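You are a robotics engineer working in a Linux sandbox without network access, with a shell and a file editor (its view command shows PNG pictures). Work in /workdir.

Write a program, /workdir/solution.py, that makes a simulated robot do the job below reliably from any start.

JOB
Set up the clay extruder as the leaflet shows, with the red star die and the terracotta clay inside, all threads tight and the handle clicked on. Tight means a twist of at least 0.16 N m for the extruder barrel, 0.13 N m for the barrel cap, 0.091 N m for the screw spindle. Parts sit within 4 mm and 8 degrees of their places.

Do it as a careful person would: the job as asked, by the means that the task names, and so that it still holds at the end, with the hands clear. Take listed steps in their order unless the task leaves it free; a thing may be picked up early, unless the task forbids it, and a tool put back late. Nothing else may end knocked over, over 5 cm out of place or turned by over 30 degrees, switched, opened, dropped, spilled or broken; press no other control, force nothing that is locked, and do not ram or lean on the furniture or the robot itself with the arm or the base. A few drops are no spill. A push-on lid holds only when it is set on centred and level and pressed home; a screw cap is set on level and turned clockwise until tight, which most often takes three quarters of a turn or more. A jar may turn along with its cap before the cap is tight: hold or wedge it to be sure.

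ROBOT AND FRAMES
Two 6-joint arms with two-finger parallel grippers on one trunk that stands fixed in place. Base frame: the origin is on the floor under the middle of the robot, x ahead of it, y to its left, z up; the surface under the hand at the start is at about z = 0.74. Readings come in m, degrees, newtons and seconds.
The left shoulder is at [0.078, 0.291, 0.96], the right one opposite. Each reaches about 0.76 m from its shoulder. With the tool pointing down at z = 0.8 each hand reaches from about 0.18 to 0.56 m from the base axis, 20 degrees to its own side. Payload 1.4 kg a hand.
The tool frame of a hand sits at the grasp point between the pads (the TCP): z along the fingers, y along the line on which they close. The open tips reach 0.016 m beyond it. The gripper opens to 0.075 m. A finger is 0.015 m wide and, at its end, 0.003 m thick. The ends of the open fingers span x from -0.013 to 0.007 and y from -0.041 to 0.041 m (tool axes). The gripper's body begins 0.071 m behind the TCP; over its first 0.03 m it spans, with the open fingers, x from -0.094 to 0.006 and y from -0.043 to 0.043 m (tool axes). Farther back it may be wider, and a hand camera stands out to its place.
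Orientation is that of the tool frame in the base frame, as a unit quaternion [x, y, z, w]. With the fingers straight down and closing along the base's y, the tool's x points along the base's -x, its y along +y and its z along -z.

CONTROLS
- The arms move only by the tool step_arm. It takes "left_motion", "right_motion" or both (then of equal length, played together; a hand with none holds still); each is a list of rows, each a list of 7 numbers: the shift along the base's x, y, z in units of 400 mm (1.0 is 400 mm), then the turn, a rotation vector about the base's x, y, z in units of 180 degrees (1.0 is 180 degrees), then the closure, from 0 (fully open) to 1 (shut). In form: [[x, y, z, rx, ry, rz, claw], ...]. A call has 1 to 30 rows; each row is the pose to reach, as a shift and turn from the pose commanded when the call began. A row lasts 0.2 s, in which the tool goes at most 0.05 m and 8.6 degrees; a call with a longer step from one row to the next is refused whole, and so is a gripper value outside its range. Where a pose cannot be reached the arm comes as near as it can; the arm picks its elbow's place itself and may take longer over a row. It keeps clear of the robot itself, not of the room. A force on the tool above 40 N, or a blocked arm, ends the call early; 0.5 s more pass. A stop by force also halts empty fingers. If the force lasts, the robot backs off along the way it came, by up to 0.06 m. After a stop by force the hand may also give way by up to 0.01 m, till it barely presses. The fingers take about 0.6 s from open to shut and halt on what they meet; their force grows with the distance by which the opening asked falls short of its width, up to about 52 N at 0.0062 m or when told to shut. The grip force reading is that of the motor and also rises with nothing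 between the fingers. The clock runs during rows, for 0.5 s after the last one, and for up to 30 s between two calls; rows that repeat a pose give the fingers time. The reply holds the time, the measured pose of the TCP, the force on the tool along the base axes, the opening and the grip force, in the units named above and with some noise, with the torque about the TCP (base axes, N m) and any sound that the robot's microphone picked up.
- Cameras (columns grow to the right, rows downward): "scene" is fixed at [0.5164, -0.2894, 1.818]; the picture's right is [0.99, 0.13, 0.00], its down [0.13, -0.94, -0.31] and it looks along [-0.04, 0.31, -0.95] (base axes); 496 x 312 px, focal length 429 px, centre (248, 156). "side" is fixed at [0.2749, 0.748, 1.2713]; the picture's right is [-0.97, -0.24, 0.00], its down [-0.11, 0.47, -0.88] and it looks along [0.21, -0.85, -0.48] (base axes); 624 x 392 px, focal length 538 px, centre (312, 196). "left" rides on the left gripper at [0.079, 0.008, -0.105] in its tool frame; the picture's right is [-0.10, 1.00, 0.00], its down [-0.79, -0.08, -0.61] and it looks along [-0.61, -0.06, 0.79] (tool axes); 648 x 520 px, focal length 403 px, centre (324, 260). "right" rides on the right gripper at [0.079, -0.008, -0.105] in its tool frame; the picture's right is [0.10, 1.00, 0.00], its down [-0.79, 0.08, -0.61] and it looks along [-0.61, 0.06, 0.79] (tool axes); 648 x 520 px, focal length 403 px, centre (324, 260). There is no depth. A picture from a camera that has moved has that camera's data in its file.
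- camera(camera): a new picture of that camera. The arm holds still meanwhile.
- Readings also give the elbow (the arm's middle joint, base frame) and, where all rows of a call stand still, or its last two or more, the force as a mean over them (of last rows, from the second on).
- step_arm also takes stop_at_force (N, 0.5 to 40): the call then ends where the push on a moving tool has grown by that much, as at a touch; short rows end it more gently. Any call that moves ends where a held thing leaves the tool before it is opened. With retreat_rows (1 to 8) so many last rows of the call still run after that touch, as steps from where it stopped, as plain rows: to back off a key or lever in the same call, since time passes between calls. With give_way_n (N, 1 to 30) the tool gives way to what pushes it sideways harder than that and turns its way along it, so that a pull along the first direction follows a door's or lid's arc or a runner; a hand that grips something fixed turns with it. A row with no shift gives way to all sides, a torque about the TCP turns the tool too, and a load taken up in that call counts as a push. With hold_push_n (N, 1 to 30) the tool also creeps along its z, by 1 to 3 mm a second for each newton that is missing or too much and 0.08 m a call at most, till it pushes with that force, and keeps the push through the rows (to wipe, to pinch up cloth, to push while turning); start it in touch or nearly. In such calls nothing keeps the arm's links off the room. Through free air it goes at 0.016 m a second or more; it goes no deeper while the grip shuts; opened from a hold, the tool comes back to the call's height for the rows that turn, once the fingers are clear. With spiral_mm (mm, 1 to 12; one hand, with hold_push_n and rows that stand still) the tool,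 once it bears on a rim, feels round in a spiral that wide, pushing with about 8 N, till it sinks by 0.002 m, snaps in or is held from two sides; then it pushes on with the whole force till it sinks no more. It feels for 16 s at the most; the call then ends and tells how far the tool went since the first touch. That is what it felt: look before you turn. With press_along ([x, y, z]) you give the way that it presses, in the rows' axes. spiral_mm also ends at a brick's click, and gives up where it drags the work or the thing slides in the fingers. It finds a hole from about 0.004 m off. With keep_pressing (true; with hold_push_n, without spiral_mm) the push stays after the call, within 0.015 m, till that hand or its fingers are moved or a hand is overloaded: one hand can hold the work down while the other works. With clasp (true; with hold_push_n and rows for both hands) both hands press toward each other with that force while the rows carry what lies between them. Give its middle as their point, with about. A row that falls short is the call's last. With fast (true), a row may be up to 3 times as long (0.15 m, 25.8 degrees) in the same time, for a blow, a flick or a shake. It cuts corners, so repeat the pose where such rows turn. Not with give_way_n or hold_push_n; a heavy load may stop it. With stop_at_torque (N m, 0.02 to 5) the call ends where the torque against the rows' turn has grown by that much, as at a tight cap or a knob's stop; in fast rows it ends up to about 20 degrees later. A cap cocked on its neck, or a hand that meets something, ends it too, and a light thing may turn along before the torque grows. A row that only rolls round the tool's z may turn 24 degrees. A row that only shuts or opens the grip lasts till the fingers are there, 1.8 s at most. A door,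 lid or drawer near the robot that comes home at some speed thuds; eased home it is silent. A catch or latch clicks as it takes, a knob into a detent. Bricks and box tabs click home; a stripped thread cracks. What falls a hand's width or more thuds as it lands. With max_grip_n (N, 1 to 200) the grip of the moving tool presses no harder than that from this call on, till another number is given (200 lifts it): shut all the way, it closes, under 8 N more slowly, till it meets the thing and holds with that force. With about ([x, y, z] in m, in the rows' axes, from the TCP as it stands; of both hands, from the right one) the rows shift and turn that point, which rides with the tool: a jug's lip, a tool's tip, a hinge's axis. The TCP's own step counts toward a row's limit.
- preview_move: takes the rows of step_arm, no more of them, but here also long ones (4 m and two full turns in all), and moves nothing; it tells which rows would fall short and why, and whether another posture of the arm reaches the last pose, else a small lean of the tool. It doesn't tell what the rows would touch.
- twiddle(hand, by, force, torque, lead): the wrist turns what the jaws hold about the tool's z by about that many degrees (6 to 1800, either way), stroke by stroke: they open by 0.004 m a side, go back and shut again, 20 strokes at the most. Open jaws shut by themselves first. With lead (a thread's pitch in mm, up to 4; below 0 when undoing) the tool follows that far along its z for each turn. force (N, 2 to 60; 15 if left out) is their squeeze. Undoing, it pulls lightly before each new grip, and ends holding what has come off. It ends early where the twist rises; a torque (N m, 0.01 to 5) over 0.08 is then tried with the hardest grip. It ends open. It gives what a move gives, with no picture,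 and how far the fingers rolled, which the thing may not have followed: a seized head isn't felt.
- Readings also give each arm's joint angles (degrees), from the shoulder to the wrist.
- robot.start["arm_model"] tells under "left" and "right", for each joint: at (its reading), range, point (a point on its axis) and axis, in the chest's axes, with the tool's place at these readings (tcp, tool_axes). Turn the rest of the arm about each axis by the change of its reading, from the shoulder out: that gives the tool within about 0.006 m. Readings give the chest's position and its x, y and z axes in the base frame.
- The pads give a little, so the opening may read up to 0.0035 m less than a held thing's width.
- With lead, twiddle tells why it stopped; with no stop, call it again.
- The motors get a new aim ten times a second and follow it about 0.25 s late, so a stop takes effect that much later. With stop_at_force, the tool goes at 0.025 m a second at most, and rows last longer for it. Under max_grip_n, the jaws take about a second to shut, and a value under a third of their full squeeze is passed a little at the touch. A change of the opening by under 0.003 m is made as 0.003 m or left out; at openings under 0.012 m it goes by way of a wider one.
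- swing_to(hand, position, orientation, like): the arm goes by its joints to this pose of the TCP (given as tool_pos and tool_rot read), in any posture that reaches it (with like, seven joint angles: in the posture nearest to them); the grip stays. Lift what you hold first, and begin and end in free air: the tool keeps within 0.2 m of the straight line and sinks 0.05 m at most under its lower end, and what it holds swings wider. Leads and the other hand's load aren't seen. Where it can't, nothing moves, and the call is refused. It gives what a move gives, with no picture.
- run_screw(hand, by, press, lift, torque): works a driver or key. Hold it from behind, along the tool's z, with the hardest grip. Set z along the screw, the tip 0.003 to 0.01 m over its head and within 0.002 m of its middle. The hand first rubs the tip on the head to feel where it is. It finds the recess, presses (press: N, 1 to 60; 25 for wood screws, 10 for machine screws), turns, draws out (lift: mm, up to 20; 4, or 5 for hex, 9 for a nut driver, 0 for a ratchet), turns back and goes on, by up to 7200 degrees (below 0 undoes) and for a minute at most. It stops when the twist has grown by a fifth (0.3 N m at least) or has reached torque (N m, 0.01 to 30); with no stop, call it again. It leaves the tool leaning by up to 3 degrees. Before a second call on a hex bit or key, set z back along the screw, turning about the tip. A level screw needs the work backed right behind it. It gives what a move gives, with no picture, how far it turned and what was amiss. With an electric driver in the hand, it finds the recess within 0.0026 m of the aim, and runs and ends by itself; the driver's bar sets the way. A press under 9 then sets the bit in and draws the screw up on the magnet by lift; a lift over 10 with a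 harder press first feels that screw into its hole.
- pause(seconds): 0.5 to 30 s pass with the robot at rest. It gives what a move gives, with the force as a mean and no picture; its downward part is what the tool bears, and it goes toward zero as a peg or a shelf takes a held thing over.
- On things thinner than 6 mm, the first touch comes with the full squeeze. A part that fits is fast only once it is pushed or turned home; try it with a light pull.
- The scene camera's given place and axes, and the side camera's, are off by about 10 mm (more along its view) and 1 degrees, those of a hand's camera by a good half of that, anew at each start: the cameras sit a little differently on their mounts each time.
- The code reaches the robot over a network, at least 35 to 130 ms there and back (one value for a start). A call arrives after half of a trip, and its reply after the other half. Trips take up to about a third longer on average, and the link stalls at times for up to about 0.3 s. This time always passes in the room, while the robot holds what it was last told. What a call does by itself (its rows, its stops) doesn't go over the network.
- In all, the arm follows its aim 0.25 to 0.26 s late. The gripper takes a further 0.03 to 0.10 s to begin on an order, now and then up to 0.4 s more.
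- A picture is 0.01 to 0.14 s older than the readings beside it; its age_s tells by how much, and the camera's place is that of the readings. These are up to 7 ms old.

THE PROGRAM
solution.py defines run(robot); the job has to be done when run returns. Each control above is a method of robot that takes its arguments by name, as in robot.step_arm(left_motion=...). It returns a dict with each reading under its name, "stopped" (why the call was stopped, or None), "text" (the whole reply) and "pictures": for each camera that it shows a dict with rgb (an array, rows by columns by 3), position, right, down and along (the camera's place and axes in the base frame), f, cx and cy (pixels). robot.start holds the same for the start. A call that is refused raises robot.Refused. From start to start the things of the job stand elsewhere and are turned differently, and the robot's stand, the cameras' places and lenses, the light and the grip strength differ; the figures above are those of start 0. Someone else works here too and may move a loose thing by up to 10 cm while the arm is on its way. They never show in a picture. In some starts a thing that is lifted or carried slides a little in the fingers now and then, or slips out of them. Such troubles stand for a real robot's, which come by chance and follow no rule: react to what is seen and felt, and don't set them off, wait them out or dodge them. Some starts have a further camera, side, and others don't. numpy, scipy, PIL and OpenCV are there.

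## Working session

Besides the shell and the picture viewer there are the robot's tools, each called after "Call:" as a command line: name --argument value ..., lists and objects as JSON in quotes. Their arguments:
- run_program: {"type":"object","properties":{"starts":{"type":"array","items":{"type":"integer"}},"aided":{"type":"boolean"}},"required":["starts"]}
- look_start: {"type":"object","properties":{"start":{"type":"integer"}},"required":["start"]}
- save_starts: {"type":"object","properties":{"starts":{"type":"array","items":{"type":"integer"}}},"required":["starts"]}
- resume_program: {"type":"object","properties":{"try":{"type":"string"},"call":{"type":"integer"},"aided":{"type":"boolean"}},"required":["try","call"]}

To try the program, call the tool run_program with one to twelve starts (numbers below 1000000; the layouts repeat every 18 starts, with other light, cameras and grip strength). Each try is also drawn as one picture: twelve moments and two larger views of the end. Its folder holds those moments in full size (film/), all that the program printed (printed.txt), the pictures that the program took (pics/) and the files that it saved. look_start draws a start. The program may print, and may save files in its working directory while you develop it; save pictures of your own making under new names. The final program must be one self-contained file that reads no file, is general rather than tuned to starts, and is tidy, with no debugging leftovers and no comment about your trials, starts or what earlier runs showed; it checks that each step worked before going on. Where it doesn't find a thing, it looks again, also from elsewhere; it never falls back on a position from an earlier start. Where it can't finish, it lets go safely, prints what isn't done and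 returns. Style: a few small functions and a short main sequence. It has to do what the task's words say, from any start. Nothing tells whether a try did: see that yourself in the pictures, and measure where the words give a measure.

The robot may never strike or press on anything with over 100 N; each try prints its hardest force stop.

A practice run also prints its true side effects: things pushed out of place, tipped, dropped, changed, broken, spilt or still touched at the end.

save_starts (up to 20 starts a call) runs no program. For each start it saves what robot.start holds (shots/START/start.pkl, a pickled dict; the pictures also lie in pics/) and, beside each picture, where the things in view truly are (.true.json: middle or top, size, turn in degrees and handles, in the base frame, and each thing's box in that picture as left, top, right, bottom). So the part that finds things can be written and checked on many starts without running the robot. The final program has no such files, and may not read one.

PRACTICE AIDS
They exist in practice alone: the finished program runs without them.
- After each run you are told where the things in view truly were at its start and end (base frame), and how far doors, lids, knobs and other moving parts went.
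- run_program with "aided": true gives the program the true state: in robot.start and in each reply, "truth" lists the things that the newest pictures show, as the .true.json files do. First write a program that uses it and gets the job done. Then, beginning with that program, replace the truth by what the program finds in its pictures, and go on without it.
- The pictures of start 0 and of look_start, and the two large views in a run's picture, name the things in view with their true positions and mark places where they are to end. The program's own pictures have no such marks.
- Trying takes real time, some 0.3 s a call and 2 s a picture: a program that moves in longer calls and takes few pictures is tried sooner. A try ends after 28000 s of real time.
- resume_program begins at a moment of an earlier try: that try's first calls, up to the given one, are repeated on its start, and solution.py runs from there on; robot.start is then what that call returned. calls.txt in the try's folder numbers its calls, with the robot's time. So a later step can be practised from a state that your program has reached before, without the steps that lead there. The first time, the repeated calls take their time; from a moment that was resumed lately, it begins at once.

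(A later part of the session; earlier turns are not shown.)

View /workdir/o.png

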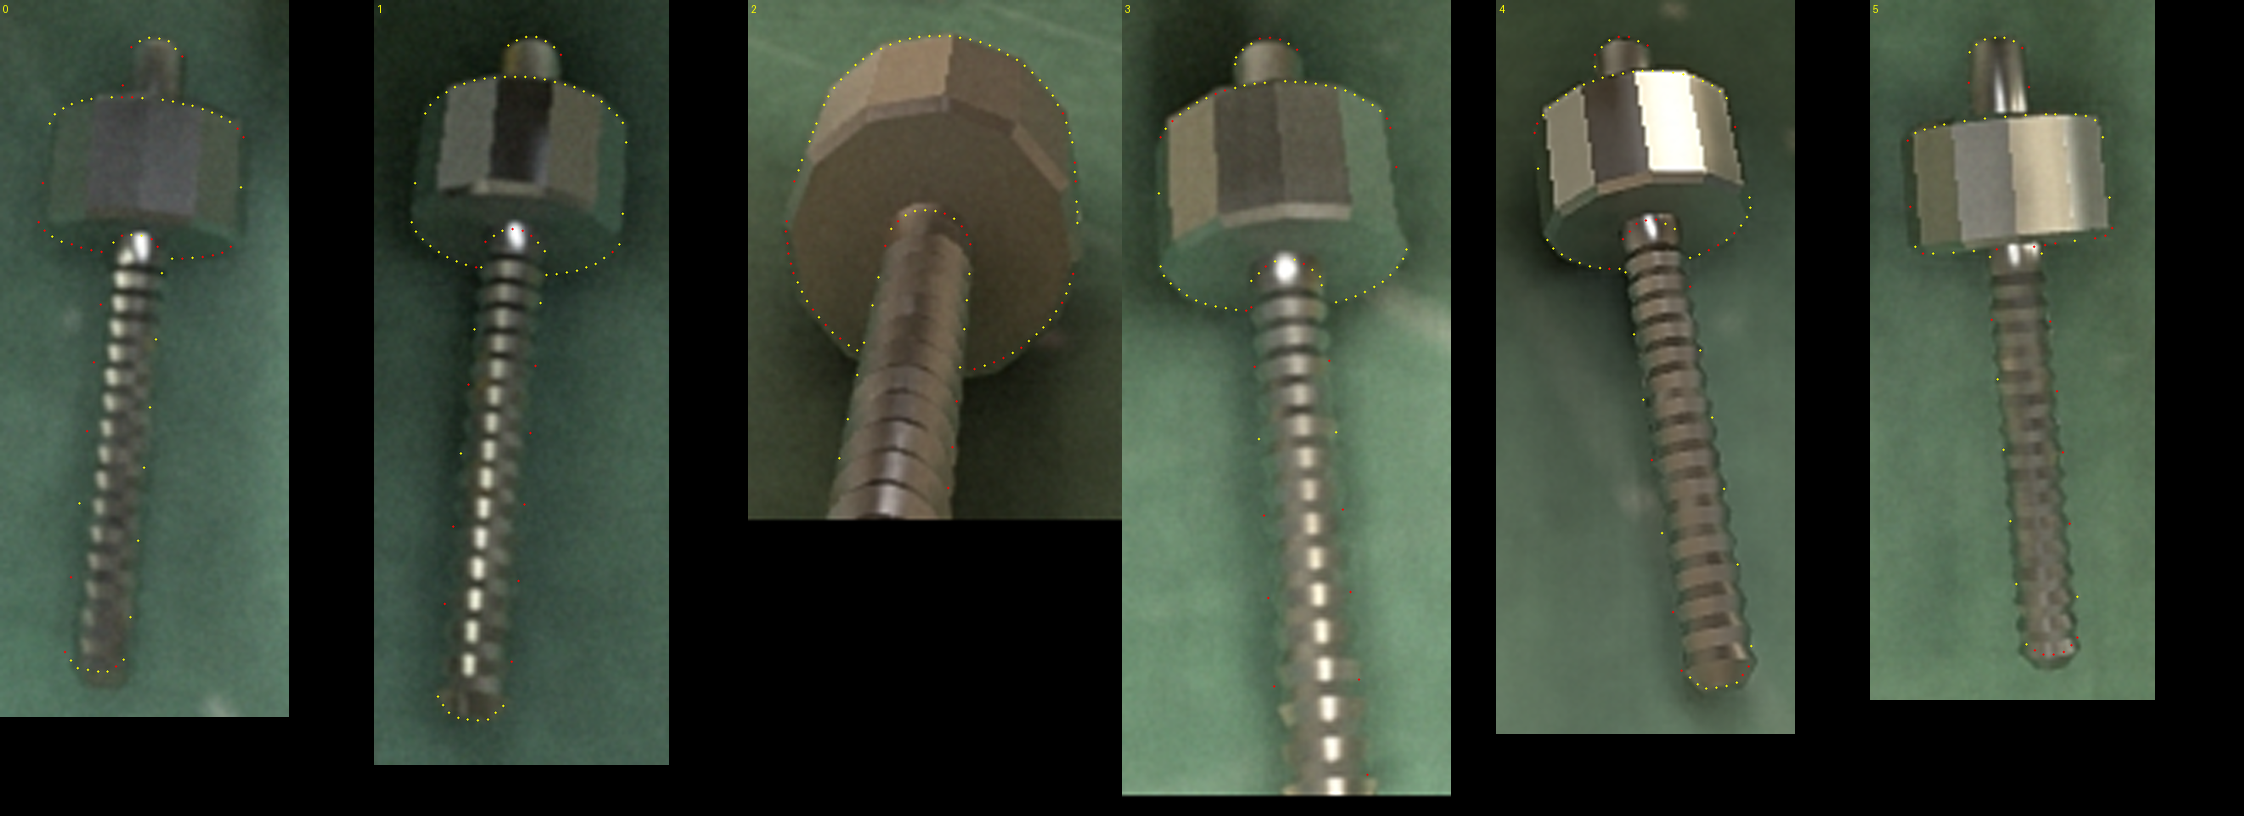

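```bash
cd /workdir; ls; wc -l src/*.py; cat build.py; cat m8.py; cat e5.py
```

```text
bak
build.py
cal_fits.pkl
ck_hover.pkl
closeups.pkl
collect.py
dev.py
e1.py
e2.py
e3.py
e4.py
e5.py
ed.py
kin0.py
kin1.py
lg.sh
lib0.py
m1.py
m2.py
m3.py
m4.py
m5.py
m6.py
m7.py
m8.py
mont.py
o.png
p1.py
p2.py
p3.py
p4.py
pics
plot.py
pv.py
rp.py
runs
shots
show.py
sights.pkl
sim.py
solution.py
src
stand_fits.pkl
start0
t_K.py
t_b.py
t_b2.py
t_b3.py
t_c1.py
t_c2.py
t_c3.py
t_c4.py
t_c5.py
t_cal.py
t_cl.py
t_col.py
t_crop.py
t_f1.py
t_f2.py
t_f3.py
t_fing.py
t_fing2.py
t_fr.py
t_geo.py
t_j.py
t_k2.py
t_kin.py
t_kp.py
t_l.py
t_lag.py
t_lay.py
t_m1.py
t_m2.py
t_p1.py
t_plan.py
t_pnp.py
t_prof.py
t_s1.py
t_s10.py
t_s2.py
t_s3.py
t_s4.py
t_s5.py
t_s6.py
t_s7.py
t_s8.py
t_s9.py
t_slip.py
t_sp.py
t_sp2.py
t_sp3.py
t_sp4.py
t_st.py
t_stand.py
t_txt.py
t_why.py
tm.py
tr.py
two.sh
tx.py
v
vis0.py
zoom.py
  152 src/a_geom.py
  229 src/b_arm.py
  207 src/c_view.py
   81 src/d_cal.py
   83 src/e_parts.py
   77 src/f_room.py
  108 src/g_plan.py
   36 src/h_cell.py
  129 src/i_finding.py
   96 src/j_handling.py
  221 src/k_building.py
   53 src/l_main.py
   60 src/x_dev.py
 1532 total
import glob,sys
src=''.join(open(f).read() for f in sorted(glob.glob('/workdir/src/[a-w]_*.py')))+open('/workdir/src/x_dev.py').read()
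for f in sys.argv[1:]: src+='\n'+open(f).read()
compile(src,'solution.py','exec'); open('/workdir/solution.py','w').write(src)
main=job
NAMES=dict(die='star die',barrel='extruder barrel',clay='terracotta clay roll',piston='brass piston',cap='barrel cap',spindle='screw spindle',handle='tee handle')
def centre(name): return np.array(TRUTH(name)['centre'])*1000
def true_pose(part):
    t=TRUTH(NAMES[part.name])
    tilt={'barrel':frame(ry=95),'spindle':frame(ry=-90)}.get(part.name,np.eye(4)) if t['tilt']>45 else np.eye(4)
    return frame(*centre(t['name']))@frame(rz=t['yaw'])@tilt@frame(z=-part.height/2)
def TLOG(cell,part):
    t=TRUTH(NAMES[part.name]); st=TRUTH('extruder stand')
    if not t or not st: return
    d=centre(t['name'])-centre('extruder stand')+(2.5,0,33-part.height/2)
    if norm(d[:2])<30: LOG('   TRUTH',part.name,d.round(1),t['yaw'],t['tilt'],'stand',centre('extruder stand')[:2],st['yaw'])
    else: LOG('   TRUTH',part.name,centre(t['name']),t['yaw'],t['tilt'],'model',part.middle.round(1))
def REL(cell,part):
    p=cell.left.pose@part.held; return np.r_[change(cell.tower.pose,p)[:3],p[:2,2]*57.3,heading(cell.left.pose)].round(1)
def SLOG(cell,part,tag,g,z):
    L=cell.left; r=L.reply; h=heading(L.pose); t=TRUTH(NAMES[part.name]); st=TRUTH('extruder stand')
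    LOG(tag,'t',r['t'],round(h,1),change(cell.on_axis(z,h)@g,L.pose)[:3].round(1),'gap',round(L.gap,1),'F',r['left_force'],'Mz',r['left_moment'][2],'STOP'*bool(r['stopped']),*(('z',round(t['centre'][2]*1000-740-part.height/2,1),t['yaw'],t['tilt'],'stand',centre('extruder stand')[:2],st['yaw']) if t and st else ()))
def SAVE(cell,tag):
    S=dict(arms=[{k:v for k,v in a.__dict__.items() if k not in('robot',)} for a in (cell.left,cell.right)],parts=[(p.pose,p.held,p.state,p.origin,p.holder and p.holder.side) for p in cell.parts],more=[(p.width,p.pitch,p.yaw) for p in cell.parts],tower=cell.tower.pose,clutter=cell.clutter,truth=REC.truth,n=REC.n)
    if type(REC.r).__name__!='Replay': pickle.dump(S,open(f'ck_{tag}.pkl','wb'))
    LOG('CHECKPOINT',tag,REC.n,'t',max(a.reply['t'] for a in (cell.left,cell.right)))
def restore(robot,f):
    S=pickle.load(open(f,'rb')) if isinstance(f,str) else f; cell=Cell.__new__(Cell); cell.robot=robot; arms=[]
    for d in S['arms']:
        a=Arm.__new__(Arm); a.green=np.float32([.3,.2,4.4]); a.__dict__.update(d); a.robot=robot; arms.append(a)
    cell.left,cell.right=arms; cell.tower=Body(STAND,S['tower']); cell.parts=kit(); cell.top=65.9; cell.clutter=S.get('clutter',np.zeros((0,3)))
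    for p,(p.width,p.pitch,p.yaw) in zip(cell.parts,S.get('more',())): pass
    for p,(p.pose,p.held,p.state,p.origin,side) in zip(cell.parts,S['parts']):
        p.holder=side and getattr(cell,side)
        if p.state=='built': cell.add(p)
    REC.truth=dict(S['truth'],**REC.truth)
    return cell
```

```bash
cd /workdir; cat src/a_geom.py src/b_arm.py
```

```text
"""Sets up the clay extruder: die, barrel, clay, piston, cap, spindle and handle.

Lengths are in mm and angles in degrees; a pose is a 4 x 4 matrix in the base frame.
The left arm assembles. The right arm fetches far parts and watches from the side.
"""
import collections
import itertools
import math

import cv2
import numpy as np
from numpy.linalg import inv, norm
from scipy.spatial import ConvexHull, cKDTree
from scipy.spatial.transform import Rotation

TABLE = 740.0


class Setback(Exception):
    """A step did not work."""


# ---------------------------------------------------------------- poses and shapes

def frame(x=0.0, y=0.0, z=0.0, rx=0.0, ry=0.0, rz=0.0):
    """The pose with this shift and this rotation vector."""
    pose = np.eye(4)
    pose[:3, :3] = cv2.Rodrigues(np.radians([rx, ry, rz]))[0]
    pose[:3, 3] = x, y, z
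    return pose


def apply(pose, points):
    return np.asarray(points) @ pose[:3, :3].T + pose[:3, 3]


def change(start, end):
    """The shift and the rotation vector, in base axes, from one pose to another."""
    turn = Rotation.from_matrix(end[:3, :3] @ start[:3, :3].T).as_rotvec(degrees=True)
    return np.r_[end[:3, 3] - start[:3, 3], turn]


def changed(pose, step):
    moved = frame(0, 0, 0, *step[3:]) @ pose
    moved[:3, 3] = pose[:3, 3] + step[:3]
    return moved


def raised(pose, height):
    return frame(z=height) @ pose


def line(start, end, pace=30.0):
    """Poses along the straight way to end, at most pace mm or pace / 5 degrees apart."""
    step = change(start, end)
    count = math.ceil(max(norm(step[:3]), 5 * norm(step[3:]), 1e-6) / pace)
    return [changed(start, step * (i + 1) / count) for i in range(count)]


def pointing(yaw, pitch):
    """A tool that points down, pitched forward and then turned about the vertical."""
    return frame(rz=yaw) @ frame(ry=180 - pitch)


def heading(pose):
    """The yaw of a tool pose."""
    return math.degrees(math.atan2(-pose[0, 1], pose[1, 1]))


class Solid:
    """A convex body."""

    def __init__(self, points):
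        hull = ConvexHull(np.array(points, float))
        self.corners = hull.points[hull.vertices]
        self.planes = np.unique(hull.equations.round(4), axis=0)

    def hides(self, eye, points, grow):
        """Whether the solid, grown a little, stands between the eye and each point."""
        along = (points - eye) @ self.planes[:, :3].T
        reach = grow - self.planes[:, :3] @ eye - self.planes[:, 3]
        cuts = reach / np.where(abs(along) < 1e-9, 1e-9, along)
        enter = np.where(along < 0, cuts, 0).max(1)
        leave = np.where(along >= 0, cuts, 9).min(1)
        return (enter < leave) & (enter < 1 - 2 / norm(points - eye, axis=1))


def disc(radius, low, high, bevel=0.5, sides=48):
    rings = [(radius - bevel, low), (radius, low + bevel), (radius, high - bevel), (radius - bevel, high)]
    angles = np.arange(sides) * 2 * np.pi / sides
    return Solid([(r * math.cos(a), r * math.sin(a), z) for r, z in rings for a in angles])


def box(low, high, bevel=0.5):
    middle, half = np.add(high, low) / 2, np.subtract(high, low) / 2
    return Solid([middle + (half - bevel * (1 - axis)) * side
                  for side in itertools.product((-1, 1), repeat=3) for axis in np.eye(3)])


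class Body:
    """Solids at a pose; tint is the range of their colour, if they have but one."""

    def __init__(self, solids, pose=None, tint=None):
        self.solids, self.pose, self.tint = list(solids), pose, tint

    @property
    def middle(self):
        corners = np.vstack([solid.corners for solid in self.solids])
        return apply(self.pose, (corners.min(0) + corners.max(0)) / 2)

    def contour(self, view, spacing):
        """Points that the view sees on the solids' borders, each with the border's direction."""
        eye, found = apply(inv(self.pose), view.pose[:3, 3]), []
        for solid in self.solids:
            pixels = view.pixels(solid.corners, self.pose)
            ring = cv2.convexHull(pixels.astype(np.float32), returnPoints=False)[:, 0]
            marks = along_line(solid.corners[[*ring, ring[0]]], view, self.pose, spacing)
            for other in self.solids:
                if other is not solid:
                    marks = marks[~other.hides(eye, marks[:, :3], 0.4)]
            found.append(marks)
        return np.vstack(found)


class Fingers(Body):
    """The two fingers of a gripper, with the border that its own camera sees."""

    BORDER = [(-36.2, 1.25, -20), (-5.8, 0, 14.8), (6.8, 0, 14.8), (6.8, 2.8, 14.8), (6.8, 5.1, 2), (6.8, 6.1, -4),
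              (6.8, 7.6, -12), (6.8, 13, -25)]

    def __init__(self, pose, gap):
        tip = [(x, y, z) for z, back, thick in ((15, -6, 3), (-4, -24, 7)) for x in (6, back) for y in (0, thick)]
        shank = tip[4:] + [(x, y, z) for z in (-55, -75) for x in (6, -75) for y in (0, 32)]
        self.sides = [np.array([1, side, 1]) for side in (1, -1)]
        self.aside = np.array([0, gap / 2, 0])
        super().__init__([Solid((piece + self.aside) * side) for piece in (tip, shank) for side in self.sides], pose)

    def contour(self, view, spacing):
        return np.vstack([along_line(((self.BORDER + self.aside) * side)[::side[1]], view, self.pose, spacing)
                          for side in self.sides])


def along_line(corners, view, pose, spacing):
    """Rows of (point, normal in the picture), spacing pixels apart along a polyline."""
    sides = np.diff(view.pixels(corners, pose), axis=0)
    lengths = norm(sides, axis=1)
    marks = np.arange(spacing / 2, min(lengths.sum(), 4000), spacing)
    k = np.searchsorted(lengths.cumsum(), marks)
    left = ((lengths.cumsum()[k] - marks) / lengths[k])[:, None]
    return np.c_[corners[k] * left + corners[k + 1] * (1 - left), sides[k, ::-1] * [1, -1] / lengths[k, None]]


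# ---------------------------------------------------------------- arms

JOINT_LOW = np.array([-148, -88, 2, -88, 2, -118.0])
JOINT_HIGH = np.array([173, 118, 175, 88, 178, 118.0])
FRICTION = np.array([0.55, 1.3, 0.95, 0.9, 0.9, 0.9])      # by which a moving link trails its aim
SAG = np.array([0, -0.1, -0.25, 0, 0, 0])
STIFFNESS = np.array([1.4, 1.4, 1.4, 0.7, 0.175, 0.175])    # N m for each degree
UPPER_ARM, FOREARM, WRIST, HAND = 264.0, (245.0, 60.0), 74.0, (44.0, 0.0, 166.3)
OPEN = 75.0


def links(sign, q, errors=np.zeros((6, 3))):
    """The poses of an arm's six links and of its tool; sign is 1 for the left arm, -1 for the right."""
    places = errors + [(60, 300 * sign, 960), (20, 0, 0), (0, 0, UPPER_ARM), (FOREARM[0], 0, FOREARM[1]),
                       (WRIST, 0, 0), (0, 0, 0)]
    turns = [(0, 0, -sign * q[0]), (0, q[1], 0), (0, q[2] - 90, 0), (0, q[3], 0),
             (0, 0, sign * (q[4] - 90)), (-sign * q[5], 0, 0)]
    steps = [frame(*place, *turn) for place, turn in zip(places, turns)] + [frame(HAND[2], 0, -HAND[0], ry=90)]
    return list(itertools.accumulate(steps, np.matmul))


def angles(sign, pose):
    """The joint angles for a tool pose. Out of reach, the elbow comes out stretched."""
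    x, y, z = apply(pose, np.negative(HAND)) - (60, 300 * sign, 960)
    azimuth = math.degrees(math.atan2(y, x))
    tool = frame(rz=-azimuth)[:3, :3] @ pose[:3, :3]
    pitch = (math.degrees(math.atan2(-tool[2, 2], tool[0, 2])) + 90) % 360 - 90
    side = math.degrees(math.asin(max(-1, min(1, tool[1, 2]))))
    out = math.hypot(x, y) - 20 - WRIST * math.cos(math.radians(pitch))
    up = z + WRIST * math.sin(math.radians(pitch))
    lower = math.hypot(*FOREARM)
    span = min(max(math.hypot(out, up), 50), UPPER_ARM + lower - 0.01)
    lean = math.acos((UPPER_ARM**2 + span**2 - lower**2) / (2 * UPPER_ARM * span))
    bend = math.acos((UPPER_ARM**2 + lower**2 - span**2) / (2 * UPPER_ARM * lower))
    shoulder = math.degrees(math.atan2(out, up) - lean)
    elbow = 180 - math.degrees(bend - math.atan2(FOREARM[1], FOREARM[0]))
    rest = (frame(ry=pitch) @ frame(rz=side) @ frame(ry=90))[:3, :3].T @ tool
    roll = math.degrees(math.atan2(rest[1, 0], rest[0, 0]))
    return np.array([-sign * azimuth, shoulder, elbow, pitch + 90 - shoulder - elbow, 90 + sign * side, -sign * roll])


def camera_pose(picture):
    u, _, vt = np.linalg.svd(np.transpose([picture["right"], picture["down"], picture["along"]]))
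    pose = frame(*np.multiply(picture["position"], 1000))
    pose[:3, :3] = u @ vt
    return pose


class Arm:
    """An arm that moves in true coordinates: its calibration and its friction are allowed for."""

    def __init__(self, robot, side):
        self.robot, self.side, self.sign = robot, side, 1 if side == "left" else -1
        self.zero, self.errors, self.calibrated, self.stopped = np.zeros(6), np.zeros((6, 3)), False, False
        self.snaps, self.green = 0, np.float32([0.3, 0.2, 4.4])
        self.take(robot.start)
        self.aim, self.load, self.claw = self.joints.copy(), np.zeros(6), 0.0
        self.leads = np.array([SAG + FRICTION, SAG - FRICTION])
        self.drawn_mount = inv(links(self.sign, self.joints)[-1]) @ camera_pose(robot.start["pictures"][side])
        self.mount = self.drawn_mount
        self.home = self.joints_for(frame(270, 400 * self.sign, 980) @ pointing(10 * self.sign, 0))

    def take(self, reply):
        read = frame(*np.multiply(reply[self.side + "_tool_pos"], 1000))
        read[:3, :3] = Rotation.from_quat(reply[self.side + "_tool_rot"]).as_matrix()
        self.joints, self.gap, self.reply = angles(self.sign, read), 1000 * reply[self.side + "_finger_gap"], reply
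        self.snaps += "snap" in reply["text"]

    def tool_at(self, joints):
        return links(self.sign, joints + self.zero, self.errors)[-1]

    @property
    def pose(self):
        return self.tool_at(self.joints)

    def joints_for(self, pose):
        q = angles(self.sign, pose)
        for _ in range(2):
            q = angles(self.sign, pose @ inv(links(self.sign, q, self.errors)[-1]) @ links(self.sign, q)[-1])
        return q - self.zero

    def off_trunk(self, pose):
        """How far the hand's camera stays from the robot's own body."""
        x, y, _ = apply(pose, self.mount[:3, 3])
        return math.hypot(x - 60, max(abs(y) - 300, 0)) - 105

    def slack(self, pose):
        """By about how many degrees a tool pose stays off the joints' ends, a stretched elbow and the trunk."""
        q = angles(self.sign, pose) - self.zero
        q = self.joints_for(pose) if 15 < q[2] + self.zero[2] < 60 else q
        return min(*q - JOINT_LOW, *JOINT_HIGH - q, 0.3 * (q[2] + min(self.zero[2], 0) - 19), self.off_trunk(pose) / 3)

    def send(self, aims, claws, **options):
        """Plays one row for each set of aimed joint angles."""
        start = links(self.sign, self.aim)[-1]
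        rows = [[*(change(start, links(self.sign, q)[-1]) / [400, 400, 400, 180, 180, 180]).tolist(), claw]
                for q, claw in zip(aims, claws)]
        reply = self.robot.step_arm(**{self.side + "_motion": rows}, **options)
        self.aim = np.array(aims[-1])
        return reply

    def spaced(self, aims):
        """The aims, with as many between them as the longest step of a row calls for."""
        rows = []
        for a, b in zip([self.aim, *aims], aims):
            count, excess = 1, 2
            while excess > 1:
                poses = [links(self.sign, q)[-1] for q in np.linspace(a, b, count + 1)]
                excess = max(max(norm(step[:3]) / 48, norm(step[3:]) / 8.4) for step in map(change, poses, poses[1:]))
                count = math.ceil(count * max(excess, 1))
            rows += list(np.linspace(a, b, count + 1)[1:])
        return rows

    def follow(self, way, rest=1, free=True, gap=None, push=0.0, **options):
        """Takes the links through these joint angles, aiming ahead by friction; False if stopped.

        With gap the fingers go there first. With push the tool bears straight down with that force.
        After a move in free air the aim is eased, and the friction is learned from what was missed.
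        """
        if way and self.stopped:
            self.rest_here()
        aims, last, run, claw = [], self.joints, np.zeros(6), self.claw
        lead = self.aim - self.load - last
        if gap is not None:
            aims = [last + self.leads.mean(0)] * 2 if self.load.any() else []
            self.claw, self.load = float(1 - gap / OPEN), np.zeros(6)
        waiting = len(self.spaced(aims))
        aims += [aims[-1] if aims else self.aim] * (gap is not None)
        if push and not self.load.any():
            aims += [last + lead + share * push * self.give(last) for share in (0.5, 1)]
        for q in way:
            step = q - last
            run = np.where((step * run >= 0) | (abs(step) < 0.1), run + step, step)
            wanted = np.select([run > 0.05, run < -0.05], self.leads, lead)
            self.load = push * self.give(q) if push else np.zeros(6)
            if abs(wanted - lead).max() > 0.5:
                aims.append(last + wanted + self.load)
            aims.append(q + wanted + self.load)
            last, lead = q, wanted
        aims = self.spaced(aims + aims[-1:] * (rest + free) + [last + self.leads.mean(0)] * free)
        claws = [claw] * waiting + [self.claw] * (len(aims) - waiting)
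        for i in range(0, len(aims), 30):
            reply = self.send(aims[i:i + 30], claws[i:i + 30], **options)
            self.take(reply)
            if self.hindrance():
                LOG(self.side, 'STOPPED', self.hindrance())
                self.aim, self.load, self.stopped = self.joints, np.zeros(6), True
                return False
        missed = last - self.joints
        LOG(self.side, 'missed', missed, 'run', np.clip(run, -9, 9).round(1))
        if free and abs(missed).max() < 2.5:
            self.leads += np.clip(0.5 * missed, -0.4, 0.4) * [run > 0.05, run < -0.05]
        return True

    def hindrance(self):
        """What the last reply tells of a stop, a pose out of reach or an arm that touched something."""
        notes = [note for note in self.reply["text"].split("\n") if "out of reach" in note or "leant on" in note]
        return self.reply["stopped"] or "; ".join(notes)

    def rest_here(self):
        """Makes the present pose the commanded one; after a stop the command is not known."""
        self.aim, self.stopped = self.joints, False
        self.take(self.robot.swing_to(hand=self.side, position=self.reply[self.side + "_tool_pos"],
                                      orientation=self.reply[self.side + "_tool_rot"],
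                                      like=self.reply[self.side + "_joint angles"]))

    def straight(self, *poses, pace=30.0):
        return [self.joints_for(pose) for a, b in zip((self.pose,) + poses, poses) for pose in line(a, b, pace)]

    def play(self, way, **options):
        if not self.follow(way, **options):
            raise Setback(self.hindrance())

    def move(self, *poses, pace=30.0, **options):
        self.play(self.straight(*poses, pace=pace), **options)

    def slopes(self, point, q=None):
        """How a degree at each joint shifts and turns the tool's point; one column for each joint."""
        q = self.joints if q is None else q
        here = self.tool_at(q) @ frame(*point)
        return np.transpose([change(here, self.tool_at(q + step) @ frame(*point)) for step in np.eye(6)])

    def give(self, q):
        """By how far each joint is aimed past its place for each newton of downward push."""
        return -self.slopes((0, 0, 8), q)[2] * np.degrees(0.001) / STIFFNESS

    def settle(self, pose, point=(0, 0, 0), within=1.0, hover=0.0, tries=5):
        """Brings the tool's point to where the pose puts it, moving only joints that are worth their scatter.

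        With hover it stays that much higher, where the shoulder alone can lower it to the place.
        """
        for _ in range(tries):
            slopes, weights = self.slopes(point), np.diag([1, 1, 0.3 if hover else 0.6, 0.5, 0.5, 0.3])
            sink = slopes[:, 1] / slopes[2, 1]
            weights[:2, 2] = -sink[:2] * bool(hover)
            miss = weights @ (change(self.pose @ frame(*point), pose @ frame(*point)) + hover * sink)
            LOG('settle', miss, round(norm(miss), 2))
            if norm(miss[:3]) < within and norm(miss[3:]) < 1:
                break
            options = []
            for used in list(itertools.product((0, 1), repeat=6))[1:]:
                moving = weights @ slopes * used
                step = np.linalg.solve(moving.T @ moving + 0.01 * np.eye(6), moving.T @ miss)
                step /= max(1, abs(step).max() / 4)
                options.append((norm(miss - moving @ step) ** 2 + norm(0.2 * moving) ** 2, step))
            self.play([self.joints + min(options, key=lambda option: option[0])[1]])

    def sink(self, depth, point=(0, 0, 0), **options):
        """Lowers the tool's point by the shoulder alone, which keeps it from swaying."""
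        step = np.eye(6)[1] * -depth / self.slopes(point)[2, 1]
        return self.follow(list(np.linspace(self.joints, self.joints + step, 2 + int(abs(depth) / 3))[1:]), **options)

    def grip(self, gap, force=200):
        """Opens to gap; 0 shuts the fingers with that force."""
        self.follow([], free=False, gap=gap, max_grip_n=force)

    def look(self):
        return View(self.robot.camera(camera=self.side)["pictures"][self.side], self)

    def eye_on(self, target, yaw, pitch, distance, aside=14.0):
        """The tool pose from which the camera sees target at that distance, clear of the fingertips."""
        pose = pointing(yaw, pitch)
        seen = apply(self.mount @ frame(rx=aside), (0, 0, distance))
        return frame(*(np.array(target) - apply(pose, seen))) @ pose

    def bearing(self, point):
        return math.degrees(math.atan2(point[1] - 300 * self.sign, point[0] - 60))
```

```bash
cd /workdir; cat src/c_view.py src/d_cal.py
```

```text
# ---------------------------------------------------------------- pictures and outline fitting

class View:
    """A picture, its camera's pose, and its colours as measured against the table's green."""

    def __init__(self, picture, arm):
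        self.focus, self.centre = picture["f"], np.array([picture["cx"], picture["cy"]]) - 0.5
        self.arm, self.joints = arm, angles(arm.sign, camera_pose(picture) @ inv(arm.drawn_mount))
        self.own_fingers = Fingers(None, arm.gap)
        self.screens = [self.own_fingers]
        self.locate()
        rgb = cv2.GaussianBlur(picture["rgb"].astype(np.float32), (0, 0), 0.7)
        self.rgb = picture["rgb"]
        self.size = np.array(rgb.shape[1::-1])
        red, green, blue = np.log(rgb + 12).transpose(2, 0, 1)
        cool, warm, light = green - red, green - blue, (red + green + blue) / 3
        table = (cool > 0.12) & (cool < 0.45) & (warm > 0.05) & (warm < 0.45)
        if table.mean() > 0.15:
            arm.green = np.float32([np.median(c[table]) for c in (cool, warm, light)])
        self.colours = [c - green for c, green in zip((cool, warm, light), arm.green)]
        self.off_green = np.clip(np.hypot(*self.colours[:2]) / 0.2, 0, 1)
        self.shades = rgb @ np.float32([[1 / 3, -2, 0], [1 / 3, 2, 2], [1 / 3, 0, -2]])

    def locate(self):
        """Places a hand camera by its arm's present calibration."""
        self.own_fingers.pose = self.arm.tool_at(self.joints)
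        self.pose = self.own_fingers.pose @ self.arm.mount

    def pixels(self, points, pose=np.eye(4)):
        seen = apply(inv(self.pose) @ pose, points)
        return seen[..., :2] / np.maximum(seen[..., 2:], 1) * self.focus + self.centre

    def shows(self, pixels, border=4):
        return ((pixels > border) & (pixels < self.size - 1 - border)).all(-1)

    def likeness(self, tint):
        """How well each pixel suits a tint: the ranges of coolness, warmth and lightness."""
        if tint is None:
            return self.off_green
        beyond = sum(np.maximum(np.maximum(low - c, c - high), 0) for c, (low, high) in zip(self.colours, tint))
        return self.off_green * np.clip(1 - beyond / 0.15, 0, 1)

    def clear_of(self, bodies, margin):
        """1 at the pixels that lie that many pixels or more from these bodies and from the gripper, else 0."""
        mask = np.ones(self.size[::-1], np.float32)
        mask[int(0.85 * self.size[1]):] = 0
        for body in [self.own_fingers, *bodies]:
            for solid in body.solids:
                hull = cv2.convexHull(self.pixels(solid.corners, body.pose).clip(-5000, 5000).astype(np.int32))
                cv2.polylines(cv2.fillConvexPoly(mask, hull, 0), [hull], True, 0, 2 * margin)
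        return mask

    def outline(self, body, spacing=3.0):
        """The points of the body that lie on its visible outline, and their normals in the picture."""
        marks = body.contour(self, spacing)
        marks = marks[self.shows(self.pixels(marks[:, :3], body.pose))]
        for screen in self.screens:
            if screen is not body:
                eye = apply(inv(screen.pose), self.pose[:3, 3])
                for solid in screen.solids:
                    marks = marks[~solid.hides(eye, apply(inv(screen.pose) @ body.pose, marks[:, :3]), 1.2)]
        return marks[:, :3], marks[:, 3:]

    def thinned_outline(self, body, spacing=3.0):
        """The outline with its long straight stretches thinned out, lest they outweigh the ends."""
        points, normals = self.outline(body, spacing)
        alike = (normals @ normals.T > 0.99).sum(1)
        kept = np.diff(np.floor(np.cumsum(np.minimum(8 / alike, 1))), prepend=0) > 0
        return points[kept], normals[kept]

    def edges(self, body, reach):
        """For points of the outline the nearest edge across it: (points, normals, pixels, weights)."""
        points, normals = self.thinned_outline(body)
        pixels = self.pixels(points, body.pose)
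        if not len(points):
            return points, normals, pixels, np.zeros(0)
        steps = np.arange(-2 * reach - 1, 2 * reach + 1.01, 0.5)
        across = pixels[:, None] + steps[:, None] * normals[:, None]
        along = (normals[:, ::-1] * [1, -1])[:, None]
        profile = sum(sample(self.shades, across + k * along) for k in (-1, 0, 1)) / 3
        slope = norm(profile[:, 2:] - profile[:, :-2], axis=2) / (profile[..., 0].mean(1, keepdims=True) + 50)
        peaks = (slope[:, 1:-1] >= slope[:, :-2]) & (slope[:, 1:-1] > slope[:, 2:])
        inside, outside = (sample(self.off_green, across[:, 2:-2] + k * normals[:, None]) for k in (-2, 3))
        merit = np.minimum(slope[:, 1:-1], 0.08) * peaks * np.exp(-0.5 * (steps[2:-2] / reach) ** 2)
        merit *= 0.15 + np.maximum(inside - outside, 0)
        best = merit.argmax(1)
        before, top, after = (slope[np.arange(len(best)), best + k] for k in range(3))
        offsets = steps[best + 2] + 0.25 * (before - after) / np.minimum(before - 2 * top + after, -1e-6) * merit.any(1)
        return points, normals, pixels + offsets[:, None] * normals, np.clip((top - 0.015) / 0.05, 0, 1) * merit.any(1)

    def misses(self, body, edges):
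        points, normals, pixels, _ = edges
        return ((self.pixels(points, body.pose) - pixels) * normals).sum(1)

    def slide(self, body, poses, reach):
        """Of these poses and the picture shifts, takes what lays the body best on its colour: (merit, shift)."""
        band = max(3, 5 * self.focus / norm(poses[0][:3, 3] - self.pose[:3, 3])) if body.tint else 3
        inner = cv2.GaussianBlur(self.likeness(body.tint), (0, 0), band / 2.2)
        outer = (inner + cv2.GaussianBlur(self.off_green, (0, 0), band / 2.2)) / 2
        shifts = np.mgrid[-reach:reach:band / 1.5, -reach:reach:band / 1.5].reshape(2, -1).T
        best = (0.0, np.zeros(2), poses[0])
        for body.pose in poses:
            points, normals = self.outline(body, 1.6 * band)
            eye = apply(inv(body.pose), self.pose[:3, 3])
            rim = ~np.any([solid.hides(eye, 2 * points - eye, -0.5) for solid in body.solids], 0) | (not body.tint)
            if rim.sum() > 5:
                pixels, normals = self.pixels(points[rim], body.pose) + shifts[:, None], normals[rim]
                merit = (sample(inner, pixels - band * normals) - sample(outer, pixels + band * normals)).mean(1)
                if merit.max() > best[0]:
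                    best = (merit.max(), shifts[merit.argmax()], body.pose)
        body.pose = best[2]
        return best[:2]

    def turn_onto(self, body, reach):
        """Turns the camera so that the body's outline lies on the border of the green; gives the merit."""
        merit, shift = self.slide(body, [body.pose], reach)
        self.pose = self.pose @ frame(0, 0, 0, *np.degrees([shift[1], -shift[0], 0]) / self.focus)
        return merit

    def shift_onto(self, body, poses, reach):
        """Puts the body at the best of these poses, shifted by up to reach mm to where it shows; gives the merit."""
        merit, shift = self.slide(body, poses, reach * self.focus / norm(poses[0][:3, 3] - self.pose[:3, 3]))
        ray = self.pose[:3, :3] @ np.r_[(self.pixels(body.middle) + shift - self.centre) / self.focus, 1]
        way = body.middle - self.pose[:3, 3]
        body.pose = frame(*ray * way[2] / ray[2] - way) @ body.pose
        return merit

    def lay_onto(self, body, poses, reach, blur):
        """Puts the body at the pose, shifted along the table by up to reach mm, whose outline runs best along edges."""
        dx, dy = (cv2.Sobel(self.shades, -1, *order) / (self.shades[..., :1] + 50) for order in ((1, 0), (0, 1)))
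        grain = np.dstack([(dx * dx - dy * dy).sum(2), (2 * dx * dy).sum(2)])
        grain = cv2.GaussianBlur(grain / ((dx * dx + dy * dy).sum(2, keepdims=True) + 0.1), (0, 0), blur)
        step = 1.2 * blur * norm(body.middle - self.pose[:3, 3]) / self.focus
        shifts = np.mgrid[-reach:reach:step, -reach:reach:step, :1].reshape(3, -1).T
        fits = []
        for body.pose in poses:
            points, normals = self.thinned_outline(body, 6)
            pixels = self.pixels(apply(body.pose, points) + shifts[:, None])
            doubled = np.c_[normals[:, 0] ** 2 - normals[:, 1] ** 2, 2 * normals.prod(1)]
            merit = ((sample(grain, pixels) * doubled).sum(2) * self.shows(pixels)).sum(1) / max(len(points), 15)
            fits.append((merit.max(), frame(*shifts[merit.argmax()]) @ body.pose))
        merit, body.pose = max(fits, key=lambda fit: fit[0])
        return merit


def best_views(views, body, count):
    """The nearest and steepest of the views in which nothing hides the body."""
    def worth(view):
        way = body.middle - view.pose[:3, 3]
        return (len(view.outline(body)[0]) / max(len(body.contour(view, 3)), 1)) ** 4 * -way[2] / norm(way) ** 2
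    return [view for view in sorted(views, key=worth, reverse=True)[:count] if worth(view) > 3e-4]


def sample(image, pixels):
    return cv2.remap(image, pixels.astype(np.float32), None, cv2.INTER_LINEAR, borderMode=cv2.BORDER_REPLICATE)


def solve(misses, x, spread, scale, rounds=2):
    """Robust least squares for x, which is expected to be 0 give or take spread."""
    for _ in range(rounds):
        now = misses(x)
        slopes = np.array([(misses(x + step * 1e-3) - now) * 1e3 for step in np.diag(spread)])
        weighted = slopes / (1 + (now / scale) ** 2)
        x = x - spread * np.linalg.solve(weighted @ slopes.T + np.eye(len(x)), weighted @ now + x / spread)
    return x


def track(pairs, arrange, spread, start=None, reaches=(5, 3, 2, 1.5, 1)):
    """Finds the x for which arrange(x) lays each (view, body) on its edges; gives the shares that fit."""
    spread = np.maximum(spread, 1e-4)
    x = np.zeros(len(spread)) if start is None else np.array(start, float)
    for reach in reaches:
        arrange(x)
        edges = [view.edges(body, reach) for view, body in pairs]

        def misses(x):
            arrange(x)
            return np.concatenate([view.misses(body, e) * e[3] for (view, body), e in zip(pairs, edges)])
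        x = solve(misses, x, spread, reach / 2)
    arrange(x)
    return [((abs(view.misses(body, e)) < 1) & (e[3] > 0.2)).sum() / max(len(e[3]), 15)
            for (view, body), e in zip(pairs, edges)]


def nudging(*items):
    """An arrange function that shifts and turns each (thing, pivot pose) by six numbers of x."""
    before = [inv(pivot) @ thing.pose for thing, pivot in items]

    def arrange(x):
        for (thing, pivot), local, step in zip(items, before, np.reshape(x, (-1, 6))):
            thing.pose = pivot @ frame(*step) @ local
    return arrange


def best_fit(view, body, guesses, pivot, spread):
    """Tracks the body from the first pose and, unless that fits well, from the others; gives the share that fits."""
    fits = []
    for body.pose in guesses:
        share = track([(view, body)], nudging((body, pivot)), spread, reaches=(8, 5, 3, 2, 1.5, 1))[0]
        fits.append((share - 0.15 * bool(fits), share, body.pose))
        if share > 0.8:
            break
    _, share, body.pose = max(fits, key=lambda fit: fit[0])
    LOG('  fit', getattr(body, 'name', 'tower'), [round(float(fit[1]), 2) for fit in fits], change(guesses[0], body.pose).round(1))
    return share


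# ---------------------------------------------------------------- calibration

STAND = [box((-50, -65, 1.6), (55, 65, 15.7), 0.7), box((-28.1, -32.1, 45.6), (30, 32.1, 51.9)),
         disc(16.75, 51.9, 65.9, 0.7), box((-18, 26, 15.7), (27, 32, 45.6)), box((-18, -32, 15.7), (27, -26, 45.6))]


def fit_mount(view):
    """Finds how the hand camera sits on its gripper from the outline of the open fingers."""
    arm = view.arm

    def arrange(x):
        arm.mount = arm.drawn_mount @ frame(*x)
        view.locate()
    guesses = []
    for depth in range(-21, 22, 3):
        arrange([0, 0, depth])
        merit, shift = view.slide(view.own_fingers, [view.own_fingers.pose], 54)
        guesses.append((merit, [*(-shift / view.focus * (135 - depth)), depth, 0, 0, 0]))
    return track([(view, view.own_fingers)], arrange, [5, 5, 6, 0.3, 0.3, 0.4], max(guesses)[1])[0] > 0.75


def fit_camera(view, stand, reach):
    """Corrects the view's pose by the outline of the stand; gives the share of the outline that fits."""
    start, results = view.pose, []
    for depth, turn in itertools.product((0, -12, 12), (0, -4, 4)):
        view.pose = stand.pose @ frame(rz=turn) @ inv(stand.pose) @ start @ frame(z=depth)
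        results.append((view.turn_onto(stand, reach), view.pose))
    view.pose = max(results, key=lambda result: result[0])[1]
    return track([(view, stand)], nudging((view, stand.pose)), [8, 8, 8, 2, 2, 2], reaches=(6, 4, 3, 2, 1.5, 1, 1))[0]


def spread_out(candidates, count):
    """That many of the joint postures, as unlike each other as can be, in an order with short ways."""
    chosen = candidates[:1]
    while len(chosen) < min(count, len(candidates)):
        chosen.append(max(candidates, key=lambda q: min(norm(q - other) for other in chosen)))
    order = [chosen.pop(0)]
    while chosen:
        order.append(chosen.pop(int(np.argmin([norm(q - order[-1]) for q in chosen]))))
    return order


def views_round(arm, target):
    """Pictures of the target from several sides."""
    postures = []
    for distance in (300, 240, 380, 450, 520):
        poses = [arm.eye_on(target, arm.bearing(target) + yaw, pitch, distance)
                 for yaw in (0, -25, 25, -50, 50) for pitch in (10, -8, 25, 38)]
        if distance < 400 or len(postures) < 10:
            postures += [arm.joints_for(pose) for pose in poses if pose[2, 3] > TABLE + 135 and arm.slack(pose) > 8]
    for q in spread_out(postures, 9):
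        arm.play([q])
        yield arm.look()


def calibrate(arm, stand, views, stand_spread):
    """Fits the arm's zeros, link errors and camera mount, and the stand's place, to pictures of the stand."""
    mount, place, sights = arm.mount, stand.pose, []
    spread = np.r_[[0.6] * 3, [2.5] * 3, 12, 8, 4, [2] * 15, [0.7] * 3, [0.3] * 3, stand_spread]

    def misses(x):
        arm.zero, arm.errors, arm.mount = x[:6], x[6:24].reshape(6, 3), frame(*x[24:30]) @ mount
        stand.pose = place @ frame(x[30], x[31], rz=x[32])
        return np.ravel([change(stand.pose, arm.tool_at(q) @ arm.mount @ sight) / np.repeat([0.6, 0.14], 3)
                         for q, sight in sights])
    x, error = np.zeros(len(spread)), 0
    for view in itertools.chain(best_views(views, stand, 2), views_round(arm, stand.middle)):
        view.locate()
        share = fit_camera(view, stand, 30 if sights else 80)
        LOG(arm.side, 'stand view', round(share, 2))
        if share > 0.66:
            sights.append((view.joints, inv(view.pose) @ stand.pose))
            x = solve(misses, solve(misses, x, spread, 100, 1), spread, 3, 1)
            error = np.median(abs(misses(x)))
    LOG(arm.side, 'calibrated', len(sights), round(error, 2), arm.zero, stand.pose[:3, 3], round(heading(stand.pose), 1))
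    arm.calibrated = len(sights) > 3 and error < 3
    if not arm.calibrated:
        arm.zero, arm.errors = np.zeros(6), np.zeros((6, 3))
        raise Setback(f"the {arm.side} arm could not be calibrated")
```

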